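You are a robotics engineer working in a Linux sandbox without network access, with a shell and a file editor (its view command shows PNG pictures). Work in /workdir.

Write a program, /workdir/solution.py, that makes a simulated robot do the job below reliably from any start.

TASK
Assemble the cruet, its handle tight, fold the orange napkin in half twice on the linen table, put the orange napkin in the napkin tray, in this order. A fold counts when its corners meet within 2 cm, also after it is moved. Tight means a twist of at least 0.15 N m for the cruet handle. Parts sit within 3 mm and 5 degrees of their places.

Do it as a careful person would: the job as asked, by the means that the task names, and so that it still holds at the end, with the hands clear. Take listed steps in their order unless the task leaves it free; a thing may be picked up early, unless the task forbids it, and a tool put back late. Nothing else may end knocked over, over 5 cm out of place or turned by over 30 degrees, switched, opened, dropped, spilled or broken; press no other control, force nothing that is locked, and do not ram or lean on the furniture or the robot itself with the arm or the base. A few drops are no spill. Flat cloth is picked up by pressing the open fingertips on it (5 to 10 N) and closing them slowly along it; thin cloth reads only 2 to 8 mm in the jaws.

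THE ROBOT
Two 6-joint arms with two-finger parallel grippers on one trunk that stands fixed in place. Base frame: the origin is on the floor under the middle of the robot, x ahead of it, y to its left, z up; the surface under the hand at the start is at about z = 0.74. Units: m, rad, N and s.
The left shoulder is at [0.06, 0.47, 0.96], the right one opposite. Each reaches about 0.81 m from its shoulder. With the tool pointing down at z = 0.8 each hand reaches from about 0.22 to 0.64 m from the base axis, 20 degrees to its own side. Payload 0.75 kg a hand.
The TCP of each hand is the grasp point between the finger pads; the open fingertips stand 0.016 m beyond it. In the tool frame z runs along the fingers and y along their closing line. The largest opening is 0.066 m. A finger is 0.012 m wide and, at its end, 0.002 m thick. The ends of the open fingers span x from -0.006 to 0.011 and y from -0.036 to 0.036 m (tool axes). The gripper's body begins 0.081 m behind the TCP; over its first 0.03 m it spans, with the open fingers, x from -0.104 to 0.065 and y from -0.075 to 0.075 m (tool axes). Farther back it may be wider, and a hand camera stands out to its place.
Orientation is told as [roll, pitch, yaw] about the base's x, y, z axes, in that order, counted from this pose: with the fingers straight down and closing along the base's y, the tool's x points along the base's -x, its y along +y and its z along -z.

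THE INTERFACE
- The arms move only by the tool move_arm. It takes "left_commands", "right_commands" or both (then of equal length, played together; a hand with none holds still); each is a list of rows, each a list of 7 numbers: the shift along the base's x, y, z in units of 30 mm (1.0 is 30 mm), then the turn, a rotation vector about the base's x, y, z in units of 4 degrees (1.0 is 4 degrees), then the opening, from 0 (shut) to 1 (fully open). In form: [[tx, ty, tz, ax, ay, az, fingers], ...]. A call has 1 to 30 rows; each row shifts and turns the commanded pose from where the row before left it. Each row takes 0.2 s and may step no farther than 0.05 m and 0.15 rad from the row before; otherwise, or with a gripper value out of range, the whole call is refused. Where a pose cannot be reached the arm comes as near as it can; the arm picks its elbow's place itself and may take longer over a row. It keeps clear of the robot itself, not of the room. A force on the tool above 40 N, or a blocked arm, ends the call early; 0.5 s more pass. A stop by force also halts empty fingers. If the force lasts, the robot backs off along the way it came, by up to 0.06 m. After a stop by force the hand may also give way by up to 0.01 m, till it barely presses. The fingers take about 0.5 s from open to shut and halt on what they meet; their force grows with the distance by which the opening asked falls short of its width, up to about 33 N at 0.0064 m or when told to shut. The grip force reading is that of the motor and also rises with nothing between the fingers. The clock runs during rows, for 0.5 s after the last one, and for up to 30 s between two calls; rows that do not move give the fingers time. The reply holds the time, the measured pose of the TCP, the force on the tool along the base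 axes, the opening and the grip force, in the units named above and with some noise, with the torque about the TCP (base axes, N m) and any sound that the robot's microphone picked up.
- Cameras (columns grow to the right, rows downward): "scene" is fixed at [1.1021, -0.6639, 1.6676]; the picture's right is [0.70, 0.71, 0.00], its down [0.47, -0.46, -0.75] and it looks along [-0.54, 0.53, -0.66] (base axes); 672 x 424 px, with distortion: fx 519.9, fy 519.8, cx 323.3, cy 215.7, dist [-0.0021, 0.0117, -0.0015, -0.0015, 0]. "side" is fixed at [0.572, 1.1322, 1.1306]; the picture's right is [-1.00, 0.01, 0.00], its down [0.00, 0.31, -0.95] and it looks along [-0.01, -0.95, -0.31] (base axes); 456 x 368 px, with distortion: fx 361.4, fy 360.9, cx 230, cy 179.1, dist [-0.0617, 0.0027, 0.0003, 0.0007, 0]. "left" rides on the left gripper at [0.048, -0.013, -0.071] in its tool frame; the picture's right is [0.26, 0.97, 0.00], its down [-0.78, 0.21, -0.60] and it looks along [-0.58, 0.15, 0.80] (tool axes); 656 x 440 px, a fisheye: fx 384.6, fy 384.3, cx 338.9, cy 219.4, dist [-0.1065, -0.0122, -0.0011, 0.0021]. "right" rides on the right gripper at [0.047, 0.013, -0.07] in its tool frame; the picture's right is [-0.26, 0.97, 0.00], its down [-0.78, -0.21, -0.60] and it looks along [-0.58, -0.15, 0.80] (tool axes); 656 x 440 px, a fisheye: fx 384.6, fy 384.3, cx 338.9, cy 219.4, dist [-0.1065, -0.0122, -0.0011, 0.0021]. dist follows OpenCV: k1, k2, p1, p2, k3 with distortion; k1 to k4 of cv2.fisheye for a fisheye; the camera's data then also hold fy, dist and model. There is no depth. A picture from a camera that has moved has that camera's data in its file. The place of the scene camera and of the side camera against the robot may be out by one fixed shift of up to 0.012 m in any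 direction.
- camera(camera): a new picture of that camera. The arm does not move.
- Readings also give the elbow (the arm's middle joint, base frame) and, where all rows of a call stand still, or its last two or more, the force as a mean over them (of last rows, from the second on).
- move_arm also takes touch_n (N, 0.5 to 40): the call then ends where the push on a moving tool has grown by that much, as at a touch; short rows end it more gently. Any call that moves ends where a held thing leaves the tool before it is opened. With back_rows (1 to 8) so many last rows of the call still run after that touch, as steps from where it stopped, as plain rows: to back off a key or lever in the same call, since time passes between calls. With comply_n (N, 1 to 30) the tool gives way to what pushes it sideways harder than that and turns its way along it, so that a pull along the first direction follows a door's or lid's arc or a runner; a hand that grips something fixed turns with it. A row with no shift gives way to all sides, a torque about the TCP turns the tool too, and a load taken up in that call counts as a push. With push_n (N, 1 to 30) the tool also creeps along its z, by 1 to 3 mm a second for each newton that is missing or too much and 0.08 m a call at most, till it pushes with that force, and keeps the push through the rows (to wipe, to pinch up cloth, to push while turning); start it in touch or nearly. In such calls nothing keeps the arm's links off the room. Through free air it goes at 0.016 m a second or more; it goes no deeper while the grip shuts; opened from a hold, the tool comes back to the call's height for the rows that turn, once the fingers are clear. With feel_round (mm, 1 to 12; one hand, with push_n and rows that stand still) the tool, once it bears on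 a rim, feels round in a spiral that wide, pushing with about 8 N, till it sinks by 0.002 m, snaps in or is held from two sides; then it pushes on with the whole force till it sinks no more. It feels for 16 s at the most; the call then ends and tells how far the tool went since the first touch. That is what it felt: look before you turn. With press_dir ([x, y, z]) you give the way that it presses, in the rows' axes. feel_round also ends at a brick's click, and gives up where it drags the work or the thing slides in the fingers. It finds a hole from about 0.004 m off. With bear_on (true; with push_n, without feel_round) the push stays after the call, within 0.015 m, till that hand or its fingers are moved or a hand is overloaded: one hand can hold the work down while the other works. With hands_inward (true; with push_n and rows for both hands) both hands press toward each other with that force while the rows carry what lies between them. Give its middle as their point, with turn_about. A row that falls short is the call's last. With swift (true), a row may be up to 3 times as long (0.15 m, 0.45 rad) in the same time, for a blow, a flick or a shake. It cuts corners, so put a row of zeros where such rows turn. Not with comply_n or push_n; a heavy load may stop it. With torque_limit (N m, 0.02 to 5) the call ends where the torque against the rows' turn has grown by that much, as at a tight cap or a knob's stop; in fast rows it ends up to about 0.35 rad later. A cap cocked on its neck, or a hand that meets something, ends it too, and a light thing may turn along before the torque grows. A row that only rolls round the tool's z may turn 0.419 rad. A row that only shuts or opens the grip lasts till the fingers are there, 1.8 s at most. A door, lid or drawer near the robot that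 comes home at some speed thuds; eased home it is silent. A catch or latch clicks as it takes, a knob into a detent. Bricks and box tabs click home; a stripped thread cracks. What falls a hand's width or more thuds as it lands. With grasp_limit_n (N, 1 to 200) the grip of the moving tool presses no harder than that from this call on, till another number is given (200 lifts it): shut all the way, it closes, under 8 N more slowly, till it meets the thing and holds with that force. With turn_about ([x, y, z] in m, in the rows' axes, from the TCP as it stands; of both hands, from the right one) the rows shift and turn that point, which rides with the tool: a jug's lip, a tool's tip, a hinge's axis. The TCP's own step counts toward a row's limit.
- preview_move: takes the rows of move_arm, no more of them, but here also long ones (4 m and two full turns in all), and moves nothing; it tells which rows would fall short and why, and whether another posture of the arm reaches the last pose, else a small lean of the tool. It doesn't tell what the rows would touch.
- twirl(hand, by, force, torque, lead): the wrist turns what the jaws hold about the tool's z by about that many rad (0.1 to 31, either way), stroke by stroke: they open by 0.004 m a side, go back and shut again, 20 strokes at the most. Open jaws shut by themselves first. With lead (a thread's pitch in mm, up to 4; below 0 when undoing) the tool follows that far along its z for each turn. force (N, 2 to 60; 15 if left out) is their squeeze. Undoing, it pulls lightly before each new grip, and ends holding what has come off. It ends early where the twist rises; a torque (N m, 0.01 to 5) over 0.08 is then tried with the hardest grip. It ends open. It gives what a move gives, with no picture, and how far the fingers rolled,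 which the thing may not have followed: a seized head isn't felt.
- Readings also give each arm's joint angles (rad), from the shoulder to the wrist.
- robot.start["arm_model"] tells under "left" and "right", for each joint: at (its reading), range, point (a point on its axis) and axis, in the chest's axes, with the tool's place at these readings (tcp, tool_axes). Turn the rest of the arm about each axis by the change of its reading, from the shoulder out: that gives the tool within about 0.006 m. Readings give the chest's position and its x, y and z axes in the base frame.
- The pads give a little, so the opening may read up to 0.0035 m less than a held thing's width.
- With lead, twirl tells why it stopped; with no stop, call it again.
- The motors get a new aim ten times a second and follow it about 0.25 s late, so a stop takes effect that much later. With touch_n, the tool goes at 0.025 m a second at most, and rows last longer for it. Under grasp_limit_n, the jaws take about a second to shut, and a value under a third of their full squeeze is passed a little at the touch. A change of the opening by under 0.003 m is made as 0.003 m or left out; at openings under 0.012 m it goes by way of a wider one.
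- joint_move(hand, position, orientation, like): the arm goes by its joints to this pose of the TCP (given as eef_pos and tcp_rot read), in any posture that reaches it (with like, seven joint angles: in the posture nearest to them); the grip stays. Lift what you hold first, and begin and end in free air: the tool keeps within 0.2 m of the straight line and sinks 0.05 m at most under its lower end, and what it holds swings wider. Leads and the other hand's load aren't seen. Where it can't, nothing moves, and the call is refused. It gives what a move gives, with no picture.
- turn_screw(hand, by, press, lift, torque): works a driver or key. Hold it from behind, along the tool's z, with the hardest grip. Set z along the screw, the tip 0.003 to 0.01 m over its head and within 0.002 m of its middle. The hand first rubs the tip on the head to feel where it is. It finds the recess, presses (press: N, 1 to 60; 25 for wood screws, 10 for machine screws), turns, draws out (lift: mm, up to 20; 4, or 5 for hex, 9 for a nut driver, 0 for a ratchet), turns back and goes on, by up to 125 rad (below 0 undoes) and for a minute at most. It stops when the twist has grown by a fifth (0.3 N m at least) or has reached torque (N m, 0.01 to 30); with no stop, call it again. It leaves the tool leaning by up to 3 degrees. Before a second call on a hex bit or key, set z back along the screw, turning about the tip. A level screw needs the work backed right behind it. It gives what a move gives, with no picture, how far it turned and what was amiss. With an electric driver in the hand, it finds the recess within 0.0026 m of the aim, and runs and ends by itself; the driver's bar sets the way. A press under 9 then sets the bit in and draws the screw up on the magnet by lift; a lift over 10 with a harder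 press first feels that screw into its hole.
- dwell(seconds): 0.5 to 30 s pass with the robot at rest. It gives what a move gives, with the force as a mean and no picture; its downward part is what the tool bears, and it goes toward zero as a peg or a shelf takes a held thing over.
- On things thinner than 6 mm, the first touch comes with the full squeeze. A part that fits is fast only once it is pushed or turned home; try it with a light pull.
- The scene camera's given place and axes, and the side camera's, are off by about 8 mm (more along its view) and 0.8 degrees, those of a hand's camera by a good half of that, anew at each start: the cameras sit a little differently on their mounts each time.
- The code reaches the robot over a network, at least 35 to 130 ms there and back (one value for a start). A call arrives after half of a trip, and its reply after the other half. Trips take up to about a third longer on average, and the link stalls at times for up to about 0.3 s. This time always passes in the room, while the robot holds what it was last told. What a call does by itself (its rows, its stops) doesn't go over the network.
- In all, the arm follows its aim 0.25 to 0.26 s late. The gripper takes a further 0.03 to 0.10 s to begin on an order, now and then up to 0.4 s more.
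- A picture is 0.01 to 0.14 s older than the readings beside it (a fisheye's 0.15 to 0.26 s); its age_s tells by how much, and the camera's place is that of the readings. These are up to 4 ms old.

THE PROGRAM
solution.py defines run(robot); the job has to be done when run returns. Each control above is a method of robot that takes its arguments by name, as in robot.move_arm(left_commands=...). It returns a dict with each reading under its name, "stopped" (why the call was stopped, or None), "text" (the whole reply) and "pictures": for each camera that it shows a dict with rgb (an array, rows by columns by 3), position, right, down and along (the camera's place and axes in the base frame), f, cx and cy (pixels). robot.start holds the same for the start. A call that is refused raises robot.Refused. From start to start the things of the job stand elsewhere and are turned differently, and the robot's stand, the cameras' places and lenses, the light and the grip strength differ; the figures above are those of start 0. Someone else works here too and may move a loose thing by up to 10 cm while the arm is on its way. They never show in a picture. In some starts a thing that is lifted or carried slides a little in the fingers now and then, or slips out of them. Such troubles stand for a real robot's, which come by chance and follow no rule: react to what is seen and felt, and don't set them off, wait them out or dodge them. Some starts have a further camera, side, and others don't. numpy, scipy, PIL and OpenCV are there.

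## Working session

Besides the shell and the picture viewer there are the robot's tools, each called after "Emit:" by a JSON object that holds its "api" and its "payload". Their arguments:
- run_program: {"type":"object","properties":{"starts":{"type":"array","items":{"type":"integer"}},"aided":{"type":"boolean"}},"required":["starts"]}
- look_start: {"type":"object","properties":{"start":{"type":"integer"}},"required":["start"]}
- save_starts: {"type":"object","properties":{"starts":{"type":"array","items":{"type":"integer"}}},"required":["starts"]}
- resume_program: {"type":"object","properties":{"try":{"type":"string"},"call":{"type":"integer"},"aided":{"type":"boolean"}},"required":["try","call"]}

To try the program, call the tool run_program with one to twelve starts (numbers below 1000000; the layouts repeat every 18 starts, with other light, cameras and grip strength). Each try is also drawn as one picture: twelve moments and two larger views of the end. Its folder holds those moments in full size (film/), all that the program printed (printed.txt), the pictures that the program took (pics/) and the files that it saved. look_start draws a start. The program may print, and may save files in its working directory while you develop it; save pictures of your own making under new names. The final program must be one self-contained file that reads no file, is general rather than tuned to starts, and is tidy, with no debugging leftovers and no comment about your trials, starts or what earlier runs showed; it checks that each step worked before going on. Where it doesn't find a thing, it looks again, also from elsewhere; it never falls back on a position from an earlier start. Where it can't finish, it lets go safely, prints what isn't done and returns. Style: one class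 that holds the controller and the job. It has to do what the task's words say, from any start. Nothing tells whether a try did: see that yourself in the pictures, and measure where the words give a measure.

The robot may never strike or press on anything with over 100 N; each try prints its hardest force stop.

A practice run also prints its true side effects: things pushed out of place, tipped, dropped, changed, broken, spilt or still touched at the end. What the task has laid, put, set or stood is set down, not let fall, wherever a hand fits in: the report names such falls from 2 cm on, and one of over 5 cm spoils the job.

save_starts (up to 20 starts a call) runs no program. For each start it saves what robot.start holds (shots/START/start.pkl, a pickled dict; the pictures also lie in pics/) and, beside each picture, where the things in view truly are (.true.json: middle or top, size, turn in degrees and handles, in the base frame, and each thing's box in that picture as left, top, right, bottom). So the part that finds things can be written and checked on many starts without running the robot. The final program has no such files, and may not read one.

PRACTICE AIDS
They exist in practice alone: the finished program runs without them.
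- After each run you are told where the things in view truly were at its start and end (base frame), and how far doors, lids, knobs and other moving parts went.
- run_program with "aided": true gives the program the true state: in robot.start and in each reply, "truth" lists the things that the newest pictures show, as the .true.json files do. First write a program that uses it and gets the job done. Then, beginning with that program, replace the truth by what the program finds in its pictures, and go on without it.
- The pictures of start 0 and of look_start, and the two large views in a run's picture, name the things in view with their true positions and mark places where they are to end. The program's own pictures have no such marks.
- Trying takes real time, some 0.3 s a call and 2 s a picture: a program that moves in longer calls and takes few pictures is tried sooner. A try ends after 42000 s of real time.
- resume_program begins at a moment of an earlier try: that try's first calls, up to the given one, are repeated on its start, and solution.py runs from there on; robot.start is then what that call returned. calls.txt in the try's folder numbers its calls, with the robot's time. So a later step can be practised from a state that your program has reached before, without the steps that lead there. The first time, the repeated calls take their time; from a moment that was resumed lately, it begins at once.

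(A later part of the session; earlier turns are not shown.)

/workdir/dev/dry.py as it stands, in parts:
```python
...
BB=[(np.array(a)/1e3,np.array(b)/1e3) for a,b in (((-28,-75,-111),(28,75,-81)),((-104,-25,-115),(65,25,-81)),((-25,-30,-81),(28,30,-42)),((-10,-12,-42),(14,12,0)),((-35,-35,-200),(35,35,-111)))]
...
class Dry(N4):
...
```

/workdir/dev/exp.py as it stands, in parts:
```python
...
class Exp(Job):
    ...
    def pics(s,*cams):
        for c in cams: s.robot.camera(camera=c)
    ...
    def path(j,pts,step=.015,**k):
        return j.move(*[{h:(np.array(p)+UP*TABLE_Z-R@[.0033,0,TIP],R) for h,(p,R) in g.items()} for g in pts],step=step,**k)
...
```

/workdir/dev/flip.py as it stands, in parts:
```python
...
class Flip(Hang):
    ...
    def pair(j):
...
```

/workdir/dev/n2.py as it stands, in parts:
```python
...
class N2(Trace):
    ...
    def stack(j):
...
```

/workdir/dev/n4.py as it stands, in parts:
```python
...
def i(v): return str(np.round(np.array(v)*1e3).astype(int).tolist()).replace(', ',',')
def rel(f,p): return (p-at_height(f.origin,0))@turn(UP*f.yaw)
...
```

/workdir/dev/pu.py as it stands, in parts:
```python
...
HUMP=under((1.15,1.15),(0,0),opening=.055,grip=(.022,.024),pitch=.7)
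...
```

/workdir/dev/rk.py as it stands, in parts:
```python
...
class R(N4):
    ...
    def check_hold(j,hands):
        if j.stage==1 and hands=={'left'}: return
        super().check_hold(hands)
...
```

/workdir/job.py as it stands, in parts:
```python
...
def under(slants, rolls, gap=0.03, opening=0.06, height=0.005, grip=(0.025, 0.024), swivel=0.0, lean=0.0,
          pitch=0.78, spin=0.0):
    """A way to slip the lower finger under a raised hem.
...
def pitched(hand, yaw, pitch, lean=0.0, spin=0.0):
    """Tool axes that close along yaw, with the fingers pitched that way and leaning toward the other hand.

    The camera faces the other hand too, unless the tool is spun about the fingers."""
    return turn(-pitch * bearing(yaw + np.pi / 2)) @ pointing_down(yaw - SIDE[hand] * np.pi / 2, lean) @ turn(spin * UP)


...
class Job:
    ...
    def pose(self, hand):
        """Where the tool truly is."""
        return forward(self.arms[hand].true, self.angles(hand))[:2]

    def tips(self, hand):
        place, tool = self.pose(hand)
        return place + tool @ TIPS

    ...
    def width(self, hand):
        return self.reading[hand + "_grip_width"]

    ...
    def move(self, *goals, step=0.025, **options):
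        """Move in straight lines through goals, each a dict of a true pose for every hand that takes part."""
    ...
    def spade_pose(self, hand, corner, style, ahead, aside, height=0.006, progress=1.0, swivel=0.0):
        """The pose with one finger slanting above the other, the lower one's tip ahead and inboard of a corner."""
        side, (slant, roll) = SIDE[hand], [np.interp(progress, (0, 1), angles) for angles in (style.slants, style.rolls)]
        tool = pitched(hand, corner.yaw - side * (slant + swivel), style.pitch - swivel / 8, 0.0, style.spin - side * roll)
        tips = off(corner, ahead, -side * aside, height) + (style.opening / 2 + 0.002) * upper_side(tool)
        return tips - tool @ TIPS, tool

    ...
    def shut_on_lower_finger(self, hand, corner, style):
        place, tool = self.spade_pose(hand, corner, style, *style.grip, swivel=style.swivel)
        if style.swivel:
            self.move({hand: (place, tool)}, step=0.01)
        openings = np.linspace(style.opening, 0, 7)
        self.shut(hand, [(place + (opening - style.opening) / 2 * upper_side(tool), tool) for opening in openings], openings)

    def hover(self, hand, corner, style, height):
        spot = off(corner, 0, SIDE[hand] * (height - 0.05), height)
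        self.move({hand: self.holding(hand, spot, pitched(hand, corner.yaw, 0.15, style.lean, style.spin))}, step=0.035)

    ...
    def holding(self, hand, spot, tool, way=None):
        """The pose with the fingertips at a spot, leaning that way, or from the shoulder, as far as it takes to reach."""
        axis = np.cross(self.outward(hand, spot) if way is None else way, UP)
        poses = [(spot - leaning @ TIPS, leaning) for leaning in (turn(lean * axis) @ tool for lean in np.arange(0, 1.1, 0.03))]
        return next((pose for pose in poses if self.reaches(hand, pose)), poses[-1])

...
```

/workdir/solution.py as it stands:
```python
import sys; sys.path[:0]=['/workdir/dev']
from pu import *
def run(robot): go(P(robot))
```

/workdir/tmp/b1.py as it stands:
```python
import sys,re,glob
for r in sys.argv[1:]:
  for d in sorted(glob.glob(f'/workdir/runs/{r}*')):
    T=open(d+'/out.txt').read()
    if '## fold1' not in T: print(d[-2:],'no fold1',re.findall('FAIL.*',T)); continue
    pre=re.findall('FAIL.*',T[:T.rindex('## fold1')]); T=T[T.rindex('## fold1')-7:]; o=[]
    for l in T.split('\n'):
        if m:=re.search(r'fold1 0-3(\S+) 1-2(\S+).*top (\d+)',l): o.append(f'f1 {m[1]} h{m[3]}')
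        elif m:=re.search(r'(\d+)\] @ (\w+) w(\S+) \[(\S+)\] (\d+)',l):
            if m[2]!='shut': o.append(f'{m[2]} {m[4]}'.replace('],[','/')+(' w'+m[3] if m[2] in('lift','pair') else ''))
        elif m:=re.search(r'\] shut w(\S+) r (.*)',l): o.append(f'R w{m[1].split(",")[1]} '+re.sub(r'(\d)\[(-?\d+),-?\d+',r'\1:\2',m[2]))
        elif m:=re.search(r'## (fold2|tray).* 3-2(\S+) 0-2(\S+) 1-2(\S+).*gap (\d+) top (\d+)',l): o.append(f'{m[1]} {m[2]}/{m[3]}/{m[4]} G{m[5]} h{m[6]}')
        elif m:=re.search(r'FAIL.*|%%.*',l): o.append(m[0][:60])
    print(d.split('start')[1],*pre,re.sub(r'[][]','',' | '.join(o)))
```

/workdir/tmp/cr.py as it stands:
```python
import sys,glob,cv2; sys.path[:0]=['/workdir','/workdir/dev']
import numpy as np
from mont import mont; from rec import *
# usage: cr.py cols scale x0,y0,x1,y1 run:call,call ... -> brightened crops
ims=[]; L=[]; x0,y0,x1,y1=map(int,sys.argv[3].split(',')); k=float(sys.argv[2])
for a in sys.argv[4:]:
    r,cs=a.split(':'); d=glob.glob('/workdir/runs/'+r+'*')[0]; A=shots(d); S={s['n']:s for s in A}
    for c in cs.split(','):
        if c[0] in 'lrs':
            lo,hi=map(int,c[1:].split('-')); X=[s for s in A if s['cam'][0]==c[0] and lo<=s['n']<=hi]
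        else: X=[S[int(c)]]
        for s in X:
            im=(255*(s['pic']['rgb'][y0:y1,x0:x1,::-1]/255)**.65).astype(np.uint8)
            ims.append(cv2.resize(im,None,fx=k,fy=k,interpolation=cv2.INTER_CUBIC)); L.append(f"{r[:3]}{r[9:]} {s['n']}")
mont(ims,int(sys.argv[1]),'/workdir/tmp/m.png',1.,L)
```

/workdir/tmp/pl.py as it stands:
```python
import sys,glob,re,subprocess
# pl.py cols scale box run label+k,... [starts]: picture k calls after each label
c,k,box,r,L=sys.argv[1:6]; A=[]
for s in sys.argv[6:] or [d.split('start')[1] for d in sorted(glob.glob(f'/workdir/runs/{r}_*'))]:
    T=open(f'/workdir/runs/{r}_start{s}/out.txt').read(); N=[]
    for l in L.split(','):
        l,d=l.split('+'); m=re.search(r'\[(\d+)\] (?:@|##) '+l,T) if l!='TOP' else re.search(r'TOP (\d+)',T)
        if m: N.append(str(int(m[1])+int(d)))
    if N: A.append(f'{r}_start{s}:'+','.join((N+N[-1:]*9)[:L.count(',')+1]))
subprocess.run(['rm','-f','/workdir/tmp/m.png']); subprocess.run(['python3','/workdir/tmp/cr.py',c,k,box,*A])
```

Emit:
{"api": "run_program", "payload": {"starts": [67,75,80,88], "aided": true}}

```text
start 67: the program ran to its end; ended at 192 s after 145 calls; force stops 0; side effects: dinner napkin is still touched; picture: runs/231_start67/film.png
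truly, at the start (base frame, m): salt pot middle [0.355, -0.272, 0.775], turned -90.0 degrees; pepper pot middle [0.355, -0.342, 0.775], turned -90.0 degrees; oregano pot middle [0.433, -0.45, 0.775], turned -90.0 degrees; mustard pot middle [0.352, -0.418, 0.775], turned -90.0 degrees; cruet column middle [0.5, -0.45, 0.771], turned -90.0 degrees; cruet handle middle [0.55, -0.42, 0.764], turned -90.0 degrees; orange napkin middle [0.399, -0.019, 0.741], its own corners [[0.197, 0.131, 0.741], [0.252, -0.22, 0.741], [0.599, -0.165, 0.741], [0.546, 0.177, 0.741]], 98% lying open; linen table top [0.545, -0.02, 0.74], turned -90.0 degrees; napkin tray top [0.445, 0.32, 0.745], turned -90.0 degrees; cruet tray middle [0.445, -0.36, 0.746], turned -90.0 degrees; cruet stand middle [0.489, -0.324, 0.783], turned -90.0 degrees
truly, at the end (base frame, m): salt pot middle [0.355, -0.272, 0.775], turned -90.0 degrees; pepper pot middle [0.355, -0.342, 0.775], turned -90.0 degrees; oregano pot middle [0.433, -0.45, 0.775], turned -90.0 degrees; mustard pot middle [0.352, -0.418, 0.775], turned -90.0 degrees; cruet column middle [0.5, -0.45, 0.771], turned -90.0 degrees; cruet handle middle [0.55, -0.42, 0.764], turned -90.0 degrees; orange napkin middle [0.515, -0.04, 0.746], its own corners [[0.351, 0.017, 0.826], [0.594, -0.215, 0.741], [0.601, -0.218, 0.741], [0.329, -0.005, 0.741]], 51% lying open; linen table top [0.545, -0.02, 0.74], turned -90.0 degrees; napkin tray top [0.445, 0.32, 0.745], turned -90.0 degrees; napkin tray middle [0.445, 0.32, 0.755], turned -90.0 degrees; cruet stand middle [0.489, -0.324, 0.783], turned -90.0 degrees; cruet tray middle [0.445, -0.36, 0.746], turned -90.0 degrees

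start 75: the program ran to its end; ended at 190 s after 144 calls; force stops 0; side effects: dinner napkin is still touched; picture: runs/231_start75/film.png
truly, at the start (base frame, m): salt pot middle [0.355, -0.272, 0.775], turned -90.0 degrees; pepper pot middle [0.355, -0.342, 0.775], turned -90.0 degrees; oregano pot middle [0.433, -0.45, 0.775], turned -90.0 degrees; mustard pot middle [0.352, -0.418, 0.775], turned -90.0 degrees; cruet column middle [0.5, -0.45, 0.771], turned -90.0 degrees; cruet handle middle [0.55, -0.42, 0.764], turned -90.0 degrees; orange napkin middle [0.42, -0.032, 0.741], its own corners [[0.253, 0.156, 0.741], [0.235, -0.199, 0.741], [0.586, -0.215, 0.741], [0.603, 0.131, 0.741]], 98% lying open; linen table top [0.545, -0.02, 0.74], turned -90.0 degrees; napkin tray top [0.445, 0.32, 0.745], turned -90.0 degrees; cruet tray middle [0.445, -0.36, 0.746], turned -90.0 degrees; cruet stand middle [0.489, -0.324, 0.783], turned -90.0 degrees; napkin tray middle [0.445, 0.32, 0.755], turned -90.0 degrees
truly, at the end (base frame, m): salt pot middle [0.355, -0.272, 0.775], turned -90.0 degrees; pepper pot middle [0.355, -0.342, 0.775], turned -90.0 degrees; oregano pot middle [0.433, -0.45, 0.775], turned -90.0 degrees; mustard pot middle [0.352, -0.418, 0.775], turned -90.0 degrees; cruet column middle [0.5, -0.45, 0.771], turned -90.0 degrees; cruet handle middle [0.55, -0.42, 0.764], turned -90.0 degrees; orange napkin middle [0.507, -0.04, 0.746], its own corners [[0.337, 0.016, 0.821], [0.592, -0.214, 0.741], [0.599, -0.214, 0.741], [0.321, -0.007, 0.741]], 51% lying open; linen table top [0.545, -0.02, 0.74], turned -90.0 degrees; napkin tray top [0.445, 0.32, 0.745], turned -90.0 degrees; napkin tray middle [0.445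, 0.32, 0.755], turned -90.0 degrees; cruet stand middle [0.489, -0.324, 0.783], turned -90.0 degrees; cruet tray middle [0.445, -0.36, 0.746], turned -90.0 degrees

start 80: the program ran to its end; ended at 203 s after 142 calls; force stops 0; side effects: dinner napkin is still touched; picture: runs/231_start80/film.png
truly, at the start (base frame, m): salt pot middle [0.355, -0.272, 0.775], turned -90.0 degrees; pepper pot middle [0.355, -0.342, 0.775], turned -90.0 degrees; oregano pot middle [0.433, -0.45, 0.775], turned -90.0 degrees; mustard pot middle [0.352, -0.418, 0.775], turned -90.0 degrees; cruet column middle [0.5, -0.45, 0.771], turned -90.0 degrees; cruet handle middle [0.55, -0.42, 0.764], turned -90.0 degrees; orange napkin middle [0.472, -0.046, 0.741], its own corners [[0.296, 0.134, 0.741], [0.296, -0.222, 0.741], [0.647, -0.221, 0.741], [0.647, 0.125, 0.741]], 97% lying open; linen table top [0.545, -0.02, 0.74], turned -90.0 degrees; napkin tray top [0.445, 0.32, 0.745], turned -90.0 degrees; cruet tray middle [0.445, -0.36, 0.746], turned -90.0 degrees; cruet stand middle [0.489, -0.324, 0.783], turned -90.0 degrees; napkin tray middle [0.445, 0.32, 0.755], turned -90.0 degrees
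truly, at the end (base frame, m): salt pot middle [0.355, -0.272, 0.775], turned -90.0 degrees; pepper pot middle [0.355, -0.342, 0.775], turned -90.0 degrees; oregano pot middle [0.433, -0.45, 0.775], turned -90.0 degrees; mustard pot middle [0.352, -0.418, 0.775], turned -90.0 degrees; cruet column middle [0.5, -0.45, 0.771], turned -90.0 degrees; cruet handle middle [0.55, -0.42, 0.764], turned -90.0 degrees; orange napkin middle [0.507, -0.044, 0.745], its own corners [[0.349, 0.01, 0.821], [0.586, -0.221, 0.741], [0.595, -0.222, 0.741], [0.318, -0.011, 0.741]], 51% lying open; linen table top [0.545, -0.02, 0.74], turned -90.0 degrees; napkin tray top [0.445, 0.32, 0.745], turned -90.0 degrees; napkin tray middle [0.445, 0.32, 0.755], turned -90.0 degrees; cruet stand middle [0.489, -0.324, 0.783], turned -90.0 degrees; cruet tray middle [0.445, -0.36, 0.746], turned -90.0 degrees

start 88: the program ran to its end; ended at 197 s after 142 calls; force stops 0; side effects: dinner napkin is still touched; picture: runs/231_start88/film.png
truly, at the start (base frame, m): salt pot middle [0.355, -0.272, 0.775], turned -90.0 degrees; pepper pot middle [0.355, -0.342, 0.775], turned -90.0 degrees; oregano pot middle [0.433, -0.45, 0.775], turned -90.0 degrees; mustard pot middle [0.352, -0.418, 0.775], turned -90.0 degrees; cruet column middle [0.5, -0.45, 0.771], turned -90.0 degrees; cruet handle middle [0.55, -0.42, 0.764], turned -90.0 degrees; orange napkin middle [0.471, -0.002, 0.741], its own corners [[0.286, 0.169, 0.741], [0.304, -0.187, 0.741], [0.654, -0.168, 0.741], [0.638, 0.178, 0.741]], 97% lying open; linen table top [0.545, -0.02, 0.74], turned -90.0 degrees; napkin tray top [0.445, 0.32, 0.745], turned -90.0 degrees; cruet tray middle [0.445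, -0.36, 0.746], turned -90.0 degrees; cruet stand middle [0.489, -0.324, 0.783], turned -90.0 degrees
truly, at the end (base frame, m): salt pot middle [0.355, -0.272, 0.775], turned -90.0 degrees; pepper pot middle [0.355, -0.342, 0.775], turned -90.0 degrees; oregano pot middle [0.433, -0.45, 0.775], turned -90.0 degrees; mustard pot middle [0.352, -0.418, 0.775], turned -90.0 degrees; cruet column middle [0.5, -0.45, 0.771], turned -90.0 degrees; cruet handle middle [0.55, -0.42, 0.764], turned -90.0 degrees; orange napkin middle [0.504, -0.042, 0.746], its own corners [[0.334, 0.014, 0.826], [0.583, -0.215, 0.741], [0.6, -0.216, 0.741], [0.317, -0.011, 0.741]], 51% lying open; linen table top [0.545, -0.02, 0.74], turned -90.0 degrees; napkin tray top [0.445, 0.32, 0.745], turned -90.0 degrees; napkin tray middle [0.445, 0.32, 0.755], turned -90.0 degrees; cruet stand middle [0.489, -0.324, 0.783], turned -90.0 degrees; cruet tray middle [0.445, -0.36, 0.746], turned -90.0 degrees
```

```bash
cd /workdir; python3 tmp/b1.py 231 | sed 's/ | FAIL.*//'; python3 tmp/pl.py 4 .9 150,20,530,260 231 hump+1,hump+2,in+1,off+1
```

```text
67 f1 -3,0 h10 | flat 0,-3,2/0,0,1 | %% -12,17,5 17,14,5 22,14,5 | hump 21,-2,7/23,0,1 | in 20,10,15/23,0,1 | off 9,11,26/8,1,1 | R w16 0:-5,-31
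75 f1 -5,-2 h8 | flat 3,0,1/1,5,1 | %% -11,16,5 18,13,5 22,14,5 | hump 22,0,6/22,5,1 | in 23,7,11/22,5,1 | off 8,14,27/8,7,1 | R w18 0:-10,-25
80 f1 5,3 h11 | flat 2,3,1/5,-2,1 | %% -12,16,4 17,13,5 22,13,5 | hump 27,3,8/30,-3,1 | in 29,12,17/30,-2,1 | off 12,14,25/11,-1,1 | R w22 0:3,-23
88 f1 -2,2 h12 | flat -1,1,2/1,2,1 | %% -12,17,5 17,13,6 23,13,6 | hump 21,-1,8/23,2,1 | in 19,5,12/24,2,1 | off 3,12,30/6,4,1 | R w16 0:-10,-31
```

View /workdir/tmp/m.png

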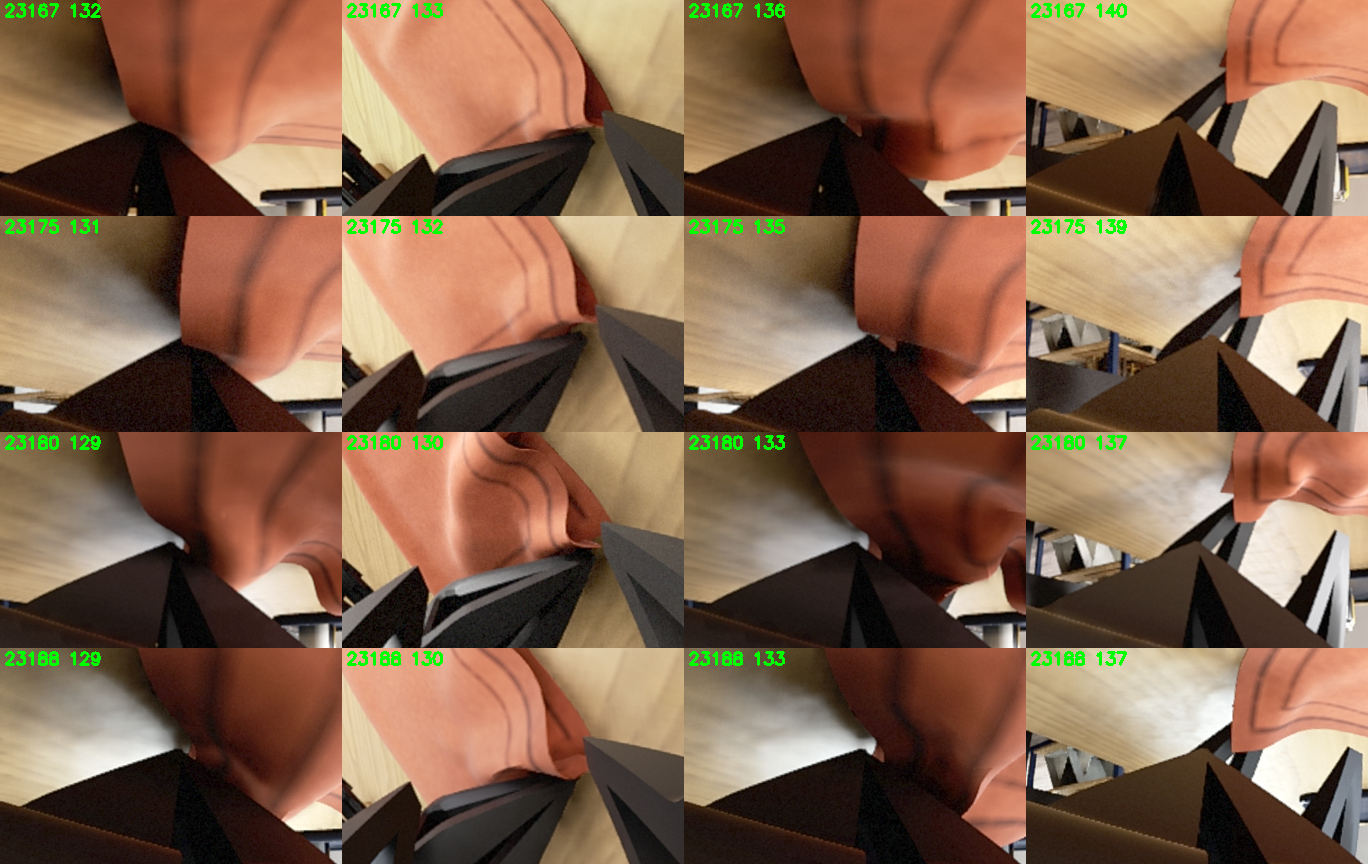

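```bash
cd /workdir
cat >> dev/pu.py <<'E'
class G(P):
    Y=.02; D=.058; SHUT=.038; TILT=(.02,.035); LEAN=.75; X=.038; IN=.013; O=.042; ROLL=-.3; EXTRA=.002
    def on(j,pair,o,z,tilt,y=0): return j.holding('left',off(pair,j.D-o/2,j.Y+y,z),pitched('left',pair.yaw,tilt,j.LEAN))
    def push(j,pair):
        h='left'; j.arms[h].opening=.066; t=j.TILT[0]
        j.move({h:j.on(pair,.066,.06,t,.03)},{h:j.on(pair,.066,.02,t)})
        z=j.press(h,j.on(pair,.066,.014,t))[2]-TABLE_Z-j.EXTRA; o=[i(rel(pair,j.tips(h)-UP*.74))]; O=np.linspace(.066,j.SHUT,7)
        j.follow({h:[j.on(pair,p,z,t) for p,t in zip(O,np.linspace(*j.TILT,7))]},rest=3,openings=O)
        print('%%',*o,i(rel(pair,j.tips(h)-UP*.74)),i(j.width(h)),'tilt',i(j.pose(h)[1][2,1]))
    def take_pair(j,fold,pair):
        j.f2=Record(**vars(fold)); pair.origin=j.find_corner('right',pair,HUMP); j.f2.origin=off(pair,0,.177); j.S('flat'); j.tag='watch'
        st=under((1.15,1.15),(j.ROLL,0),opening=j.O,grip=(.022,.024),pitch=.7)
        j.arms['right'].opening=j.O; R=lambda *a:{'right':j.spade_pose('right',pair,st,*a)}
        j.move(R(j.X-.012,-.02,.03,0)); j.tag='push'
        j.push(pair); j.S('hump'); j.pics('left','right'); j.tag='enter'; X=rel(pair,j.tips('left'))[0]
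        j.move(R(X-.004,-.012,.005,0),R(X+.002,j.IN,.005,0),step=.01); j.S('in'); j.pics('left'); j.tag='away'
        j.move({'left':j.on(pair,j.SHUT,.016,.03,.008)},{'left':j.on(pair,j.SHUT,.08,.03,.075)},step=.015); j.tag='grip'
        j.move(R(X,.024,.006,.3),R(*st.grip),step=.01); j.S('off'); j.pics('left')
        j.grips['right']=Record(margin=.024,spin=0); j.shut_on_lower_finger('right',pair,st); j.check_hold(['right'])
E
cat > tmp/d5.py <<'E'
import sys; sys.path[:0]=['/workdir/dev']
import dry
from dry import *
from pu import *
from scipy.spatial import cKDTree
rng=np.random.default_rng(0); FP=np.vstack([rng.dirichlet([.15]*8,1500)@b for b in FINGER_BLOCKS])
BP=np.vstack([np.stack(np.meshgrid(*[np.arange(p,q+1e-6,(q-p)/np.ceil((q-p)/.008)) for p,q in zip(a,b)]),-1).reshape(-1,3) for a,b in (BB[0],BB[1],BB[4])])
def cloud(h,p): F=FP+[0,j.arms[h].opening/2,0]; return np.vstack([F,F*[1,-1,1],BP])@p[1].T+p[0]
class T(Dry,G):
    S=pics=check_lifted=check_unmoved=check_hold=settle=lower=lambda *a,**k:None
    held_at=lambda *a:''; holds_cloth=lambda *a:True; margin=lambda *a:.024; width=lambda *a:.03
    scoop=job.Job.scoop; shut=job.Job.shut; shut_on_lower_finger=job.Job.shut_on_lower_finger; take_corner=job.Job.take_corner
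    def press(j,h,p): return p[0]+p[1]@TIPS-.007*UP
    def find_corner(j,h,c,s): j.hover(h,c,s,.06); return c.origin
    def follow(j,paths,openings=(),**k):
        for h in paths:
            if len(openings): j.arms[h].opening=openings[-1]
        Dry.follow(j,paths)
j=T(); j.taken={}; y=.94-np.pi/2; pair=Record(origin=np.array([.322,-.01,.741]),yaw=y); fold=Record(origin=off(pair,0,.177),yaw=y)
dry.boxgap=lambda p,q:cKDTree(cloud('left',p)).query(cloud('right',q))[0].min()
exec(sys.argv[1]); j.tag='look'; j.take_pair(fold,pair)
E
for v in pass j.LEAN=.65 j.ROLL=0 j.IN=.022 j.O=.05; do echo -n "$v "; python3 tmp/d5.py $v | grep -E "^(push|enter|away|grip)" | sed 's/ .*gap//; s/\[.*//' | tr '\n' ' '; echo; done
```

```text
pass push   6  push  11  enter   1  away   1  grip  38  grip  57  
j.LEAN=.65 push   1  push   1  enter   0  away   0  grip  38  grip  56  
j.ROLL=0 push   5  push   3  enter   0  away   0  grip  39  grip  57  
j.IN=.022 push   6  push  11  enter   0  away   0  grip  38  grip  57  
j.O=.05 push   4  push   3  enter   0  away   2  grip  31  grip  53  
```

```bash
cd /workdir && cat > tmp/d6.py <<'E'
import sys; sys.argv=[0,'pass']
exec(open('/workdir/tmp/d5.py').read().split('exec(sys')[0])
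import itertools
j.arms['left'].opening=.038
for lean,Y,O,roll,dx,IN in [(.75,.02,.042,-.3,.002,.013),(.75,.02,.042,-.5,0,.013),(.85,.02,.042,-.3,0,.013),(.85,.02,.042,-.5,0,.013),(.85,.025,.036,-.4,0,.013),(.85,.025,.042,-.45,-.003,.013),(.85,.025,.042,-.45,0,.02),(.8,.025,.04,-.45,0,.013)]:
    j.LEAN,j.Y=lean,Y; j.arms['right'].opening=O; st=under((1.15,1.15),(roll,0),opening=O,pitch=.7)
    p=j.on(pair,.038,.004,.03); q=j.spade_pose('right',pair,st,.039+dx,IN,.005,0); A,B=cloud('left',p),cloud('right',q)
    d=cKDTree(A).query(B)[0]; print(lean,Y,O,roll,dx,IN,'fingers',i(d[:3000].min()),i(rel(pair,B[d[:3000].argmin()]-UP*.74)),'body',i(d[3000:].min()),i(rel(pair,B[3000+d[3000:].argmin()]-UP*.74)),'low',i(A[3000:,2].min()-.74))
E
python3 tmp/d6.py
```

```text
0.75 0.02 0.042 -0.3 0.002 0.013 fingers 12 [46,14,7] body 1 [23,23,153] low 0
0.75 0.02 0.042 -0.5 0 0.013 fingers 12 [30,11,8] body 0 [5,43,61] low 0
0.85 0.02 0.042 -0.3 0 0.013 fingers 12 [30,12,9] body 2 [38,24,150] low -1
0.85 0.02 0.042 -0.5 0 0.013 fingers 12 [30,11,8] body 1 [14,44,54] low -1
0.85 0.025 0.036 -0.4 0 0.013 fingers 15 [30,11,9] body 3 [31,30,142] low -1
0.85 0.025 0.042 -0.45 -0.003 0.013 fingers 13 [31,15,5] body 0 [15,46,45] low -1
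0.85 0.025 0.042 -0.45 0 0.02 fingers 11 [30,18,8] body 1 [12,49,54] low -1
0.8 0.025 0.04 -0.45 0 0.013 fingers 15 [30,11,8] body 1 [15,43,51] low 0
```

```bash
cd /workdir && sed -i 's/3000/6000/g; s/^for lean,Y,O,roll,dx,IN in .*/for lean,Y,O,roll,dx,IN,pt in [(.8,.022,.04,-.25,0,.013,.7),(.8,.022,.04,-.25,0,.013,.8),(.75,.022,.04,-.25,0,.013,.85),(.8,.022,.04,-.15,0,.013,.85),(.8,.022,.04,-.25,0,.018,.85),(.7,.022,.04,-.2,0,.013,.9)]:/; s/opening=O,pitch=.7/opening=O,pitch=pt/; s/print(lean,Y,O,roll,dx,IN,/print(lean,Y,O,roll,IN,pt,"rlow",i(B[6000:,2].min()-.74),"x",i(B[:,0].min()),inverse(j.arms["right"].true,q,np.array([1,.5,1,-1.3,.4,.2]))[3:].round(2),/' tmp/d6.py; python3 tmp/d6.py
```

```text
0.8 0.022 0.04 -0.25 0.013 0.7 rlow 41 x 209 [-1.3   0.39 -0.06] fingers 7 [17,42,67] body 2 [17,16,146] low 27
0.8 0.022 0.04 -0.25 0.013 0.8 rlow 30 x 196 [-1.66  0.44  0.32] fingers 9 [20,39,60] body 4 [8,21,139] low 27
0.75 0.022 0.04 -0.25 0.013 0.85 rlow 25 x 191 [-1.81  0.48  0.47] fingers 8 [19,37,61] body 4 [11,8,145] low 32
0.8 0.022 0.04 -0.15 0.013 0.85 rlow 26 x 192 [-1.81  0.48  0.57] fingers 11 [49,40,38] body 8 [7,15,139] low 27
0.8 0.022 0.04 -0.25 0.018 0.85 rlow 25 x 194 [-1.78  0.47  0.44] fingers 7 [19,42,61] body 5 [11,13,145] low 27
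0.7 0.022 0.04 -0.2 0.013 0.9 rlow 20 x 186 [-1.93  0.53  0.64] fingers 9 [21,34,62] body 4 [8,8,139] low 38
```

```bash
cd /workdir && sed -i 's/Y=.02; D=.058; SHUT=.038; TILT=(.02,.035); LEAN=.75; X=.038; IN=.013; O=.042; ROLL=-.3/Y=.022; D=.058; SHUT=.038; TILT=(.02,.035); LEAN=.8; X=.038; IN=.014; O=.04; ROLL=-.18/; s/opening=j.O,grip=(.022,.024),pitch=.7)/opening=j.O,grip=(.022,.024),pitch=.77)/' dev/pu.py && sed -i 's/go(P/go(G/' solution.py && cat solution.py
```

```text
import sys; sys.path[:0]=['/workdir/dev']
from pu import *
def run(robot): go(G(robot))
```

Emit:
{"api": "run_program", "payload": {"starts": [67,75,80,88], "aided": true}}

```text
start 67: the program ran to its end; ended at 196 s after 150 calls; force stops 0; side effects: dinner napkin is still touched; picture: runs/232_start67/film.png
truly, at the start (base frame, m): salt pot middle [0.355, -0.272, 0.775], turned -90.0 degrees; pepper pot middle [0.355, -0.342, 0.775], turned -90.0 degrees; oregano pot middle [0.433, -0.45, 0.775], turned -90.0 degrees; mustard pot middle [0.352, -0.418, 0.775], turned -90.0 degrees; cruet column middle [0.5, -0.45, 0.771], turned -90.0 degrees; cruet handle middle [0.55, -0.42, 0.764], turned -90.0 degrees; orange napkin middle [0.399, -0.019, 0.741], its own corners [[0.197, 0.131, 0.741], [0.252, -0.22, 0.741], [0.599, -0.165, 0.741], [0.546, 0.177, 0.741]], 98% lying open; linen table top [0.545, -0.02, 0.74], turned -90.0 degrees; napkin tray top [0.445, 0.32, 0.745], turned -90.0 degrees; cruet tray middle [0.445, -0.36, 0.746], turned -90.0 degrees; cruet stand middle [0.489, -0.324, 0.783], turned -90.0 degrees
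truly, at the end (base frame, m): salt pot middle [0.355, -0.272, 0.775], turned -90.0 degrees; pepper pot middle [0.355, -0.342, 0.775], turned -90.0 degrees; oregano pot middle [0.433, -0.45, 0.775], turned -90.0 degrees; mustard pot middle [0.352, -0.418, 0.775], turned -90.0 degrees; cruet column middle [0.5, -0.45, 0.771], turned -90.0 degrees; cruet handle middle [0.55, -0.42, 0.764], turned -90.0 degrees; orange napkin middle [0.504, -0.041, 0.746], its own corners [[0.334, 0.01, 0.819], [0.587, -0.212, 0.741], [0.598, -0.216, 0.741], [0.316, -0.012, 0.741]], 51% lying open; linen table top [0.545, -0.02, 0.74], turned -90.0 degrees; napkin tray top [0.445, 0.32, 0.745], turned -90.0 degrees; napkin tray middle [0.445, 0.32, 0.755], turned -90.0 degrees; cruet stand middle [0.489, -0.324, 0.783], turned -90.0 degrees; cruet tray middle [0.445, -0.36, 0.746], turned -90.0 degrees

start 75: the program ran to its end; ended at 227 s after 175 calls; force stops 0; side effects: none; picture: runs/232_start75/film.png
truly, at the start (base frame, m): salt pot middle [0.355, -0.272, 0.775], turned -90.0 degrees; pepper pot middle [0.355, -0.342, 0.775], turned -90.0 degrees; oregano pot middle [0.433, -0.45, 0.775], turned -90.0 degrees; mustard pot middle [0.352, -0.418, 0.775], turned -90.0 degrees; cruet column middle [0.5, -0.45, 0.771], turned -90.0 degrees; cruet handle middle [0.55, -0.42, 0.764], turned -90.0 degrees; orange napkin middle [0.42, -0.032, 0.741], its own corners [[0.253, 0.156, 0.741], [0.235, -0.199, 0.741], [0.586, -0.215, 0.741], [0.603, 0.131, 0.741]], 98% lying open; linen table top [0.545, -0.02, 0.74], turned -90.0 degrees; napkin tray top [0.445, 0.32, 0.745], turned -90.0 degrees; cruet tray middle [0.445, -0.36, 0.746], turned -90.0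 degrees; cruet stand middle [0.489, -0.324, 0.783], turned -90.0 degrees; napkin tray middle [0.445, 0.32, 0.755], turned -90.0 degrees
truly, at the end (base frame, m): salt pot middle [0.355, -0.272, 0.775], turned -90.0 degrees; pepper pot middle [0.355, -0.342, 0.775], turned -90.0 degrees; oregano pot middle [0.433, -0.45, 0.775], turned -90.0 degrees; mustard pot middle [0.352, -0.418, 0.775], turned -90.0 degrees; cruet column middle [0.5, -0.45, 0.771], turned -90.0 degrees; cruet handle middle [0.55, -0.42, 0.764], turned -90.0 degrees; orange napkin middle [0.433, -0.071, 0.744], its own corners [[0.518, -0.162, 0.746], [0.515, -0.152, 0.741], [0.521, -0.147, 0.741], [0.508, -0.158, 0.745]], 27% lying open; linen table top [0.545, -0.02, 0.74], turned -90.0 degrees; napkin tray top [0.445, 0.32, 0.745], turned -90.0 degrees; cruet tray middle [0.445, -0.36, 0.746], turned -90.0 degrees; cruet stand middle [0.489, -0.324, 0.783], turned -90.0 degrees; napkin tray middle [0.445, 0.32, 0.755], turned -90.0 degrees

start 80: the program ran to its end; ended at 240 s after 176 calls; force stops 0; side effects: none; picture: runs/232_start80/film.png
truly, at the start (base frame, m): salt pot middle [0.355, -0.272, 0.775], turned -90.0 degrees; pepper pot middle [0.355, -0.342, 0.775], turned -90.0 degrees; oregano pot middle [0.433, -0.45, 0.775], turned -90.0 degrees; mustard pot middle [0.352, -0.418, 0.775], turned -90.0 degrees; cruet column middle [0.5, -0.45, 0.771], turned -90.0 degrees; cruet handle middle [0.55, -0.42, 0.764], turned -90.0 degrees; orange napkin middle [0.472, -0.046, 0.741], its own corners [[0.296, 0.134, 0.741], [0.296, -0.222, 0.741], [0.647, -0.221, 0.741], [0.647, 0.125, 0.741]], 97% lying open; linen table top [0.545, -0.02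, 0.74], turned -90.0 degrees; napkin tray top [0.445, 0.32, 0.745], turned -90.0 degrees; cruet tray middle [0.445, -0.36, 0.746], turned -90.0 degrees; cruet stand middle [0.489, -0.324, 0.783], turned -90.0 degrees; napkin tray middle [0.445, 0.32, 0.755], turned -90.0 degrees
truly, at the end (base frame, m): salt pot middle [0.355, -0.272, 0.775], turned -90.0 degrees; pepper pot middle [0.355, -0.342, 0.775], turned -90.0 degrees; oregano pot middle [0.433, -0.45, 0.775], turned -90.0 degrees; mustard pot middle [0.352, -0.418, 0.775], turned -90.0 degrees; cruet column middle [0.5, -0.45, 0.771], turned -90.0 degrees; cruet handle middle [0.55, -0.42, 0.764], turned -90.0 degrees; orange napkin middle [0.432, -0.064, 0.745], its own corners [[0.51, -0.158, 0.741], [0.481, -0.176, 0.741], [0.485, -0.176, 0.741], [0.487, -0.135, 0.744]], 27% lying open; linen table top [0.545, -0.02, 0.74], turned -90.0 degrees; napkin tray top [0.445, 0.32, 0.745], turned -90.0 degrees; cruet tray middle [0.445, -0.36, 0.746], turned -90.0 degrees; cruet stand middle [0.489, -0.324, 0.783], turned -90.0 degrees; napkin tray middle [0.445, 0.32, 0.755], turned -90.0 degrees

start 88: the program ran to its end; ended at 254 s after 186 calls; force stops 0; side effects: none; picture: runs/232_start88/film.png
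truly, at the start (base frame, m): salt pot middle [0.355, -0.272, 0.775], turned -90.0 degrees; pepper pot middle [0.355, -0.342, 0.775], turned -90.0 degrees; oregano pot middle [0.433, -0.45, 0.775], turned -90.0 degrees; mustard pot middle [0.352, -0.418, 0.775], turned -90.0 degrees; cruet column middle [0.5, -0.45, 0.771], turned -90.0 degrees; cruet handle middle [0.55, -0.42, 0.764], turned -90.0 degrees; orange napkin middle [0.471, -0.002, 0.741], its own corners [[0.286, 0.169, 0.741], [0.304, -0.187, 0.741], [0.654, -0.168, 0.741], [0.638, 0.178, 0.741]], 97% lying open; linen table top [0.545, -0.02, 0.74], turned -90.0 degrees; napkin tray top [0.445, 0.32, 0.745], turned -90.0 degrees; cruet tray middle [0.445, -0.36, 0.746], turned -90.0 degrees; cruet stand middle [0.489, -0.324, 0.783], turned -90.0 degrees
truly, at the end (base frame, m): salt pot middle [0.355, -0.272, 0.775], turned -90.0 degrees; pepper pot middle [0.355, -0.342, 0.775], turned -90.0 degrees; oregano pot middle [0.433, -0.45, 0.775], turned -90.0 degrees; mustard pot middle [0.352, -0.418, 0.775], turned -90.0 degrees; cruet column middle [0.5, -0.45, 0.771], turned -90.0 degrees; cruet handle middle [0.55, -0.42, 0.764], turned -90.0 degrees; orange napkin middle [0.431, -0.068, 0.743], its own corners [[0.503, -0.167, 0.743], [0.503, -0.16, 0.742], [0.502, -0.158, 0.741], [0.5, -0.162, 0.744]], 26% lying open; linen table top [0.545, -0.02, 0.74], turned -90.0 degrees; napkin tray top [0.445, 0.32, 0.745], turned -90.0 degrees; cruet tray middle [0.445, -0.36, 0.746], turned -90.0 degrees; cruet stand middle [0.489, -0.324, 0.783], turned -90.0 degrees; napkin tray middle [0.445, 0.32, 0.755], turned -90.0 degrees
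```

```bash
cd /workdir; python3 tmp/b1.py 232 | sed 's/ | FAIL.*//'; python3 tmp/pl.py 4 .8 130,0,550,300 232 hump+1,hump+2,off+1,TOP+0
```

```text
67 f1 -3,2 h5 | flat -2,-2,2/0,1,1 | %% 26,22,4 41,21,4 38 tilt 36 | hump 14,1,3/16,2,3 | in 19,5,7/20,10,4 | off 2,8,27/1,3,1 | R w79 0:-14,-29
75 f1 -2,3 h12 | flat -1,2,1/2,4,1 | %% 29,22,5 41,21,5 37 tilt 41 | hump 14,3,6/16,6,5 | in 16,6,14/30,12,13 | off 0,17,25/15,17,20 | R w22 0:-18,-28 3:-5,-19 | fold2 -11,-13/-1,-15/-5,-6 G17 h24
80 f1 1,-1 h7 | flat 4,-1,2/3,-2,1 | %% 24,21,5 37,20,5 38 tilt 33 | hump 16,0,6/16,1,5 | in 22,5,15/28,10,12 | off 15,12,23/20,17,17 | R w19 0:-4,-18 3:1,-8 | fold2 -11,39/18,25/-4,-1 G42 h38
88 f1 -4,-3 h5 | flat 2,3,1/-1,7,1 | %% 25,23,6 41,21,6 38 tilt 39 | hump 17,2,7/16,7,2 | in 18,9,16/17,15,10 | off 6,11,28/7,17,23 | R w21 0:-7,-29 3:-8,-21 | fold2 -1,-4/3,-8/1,-2 G9 h19
```

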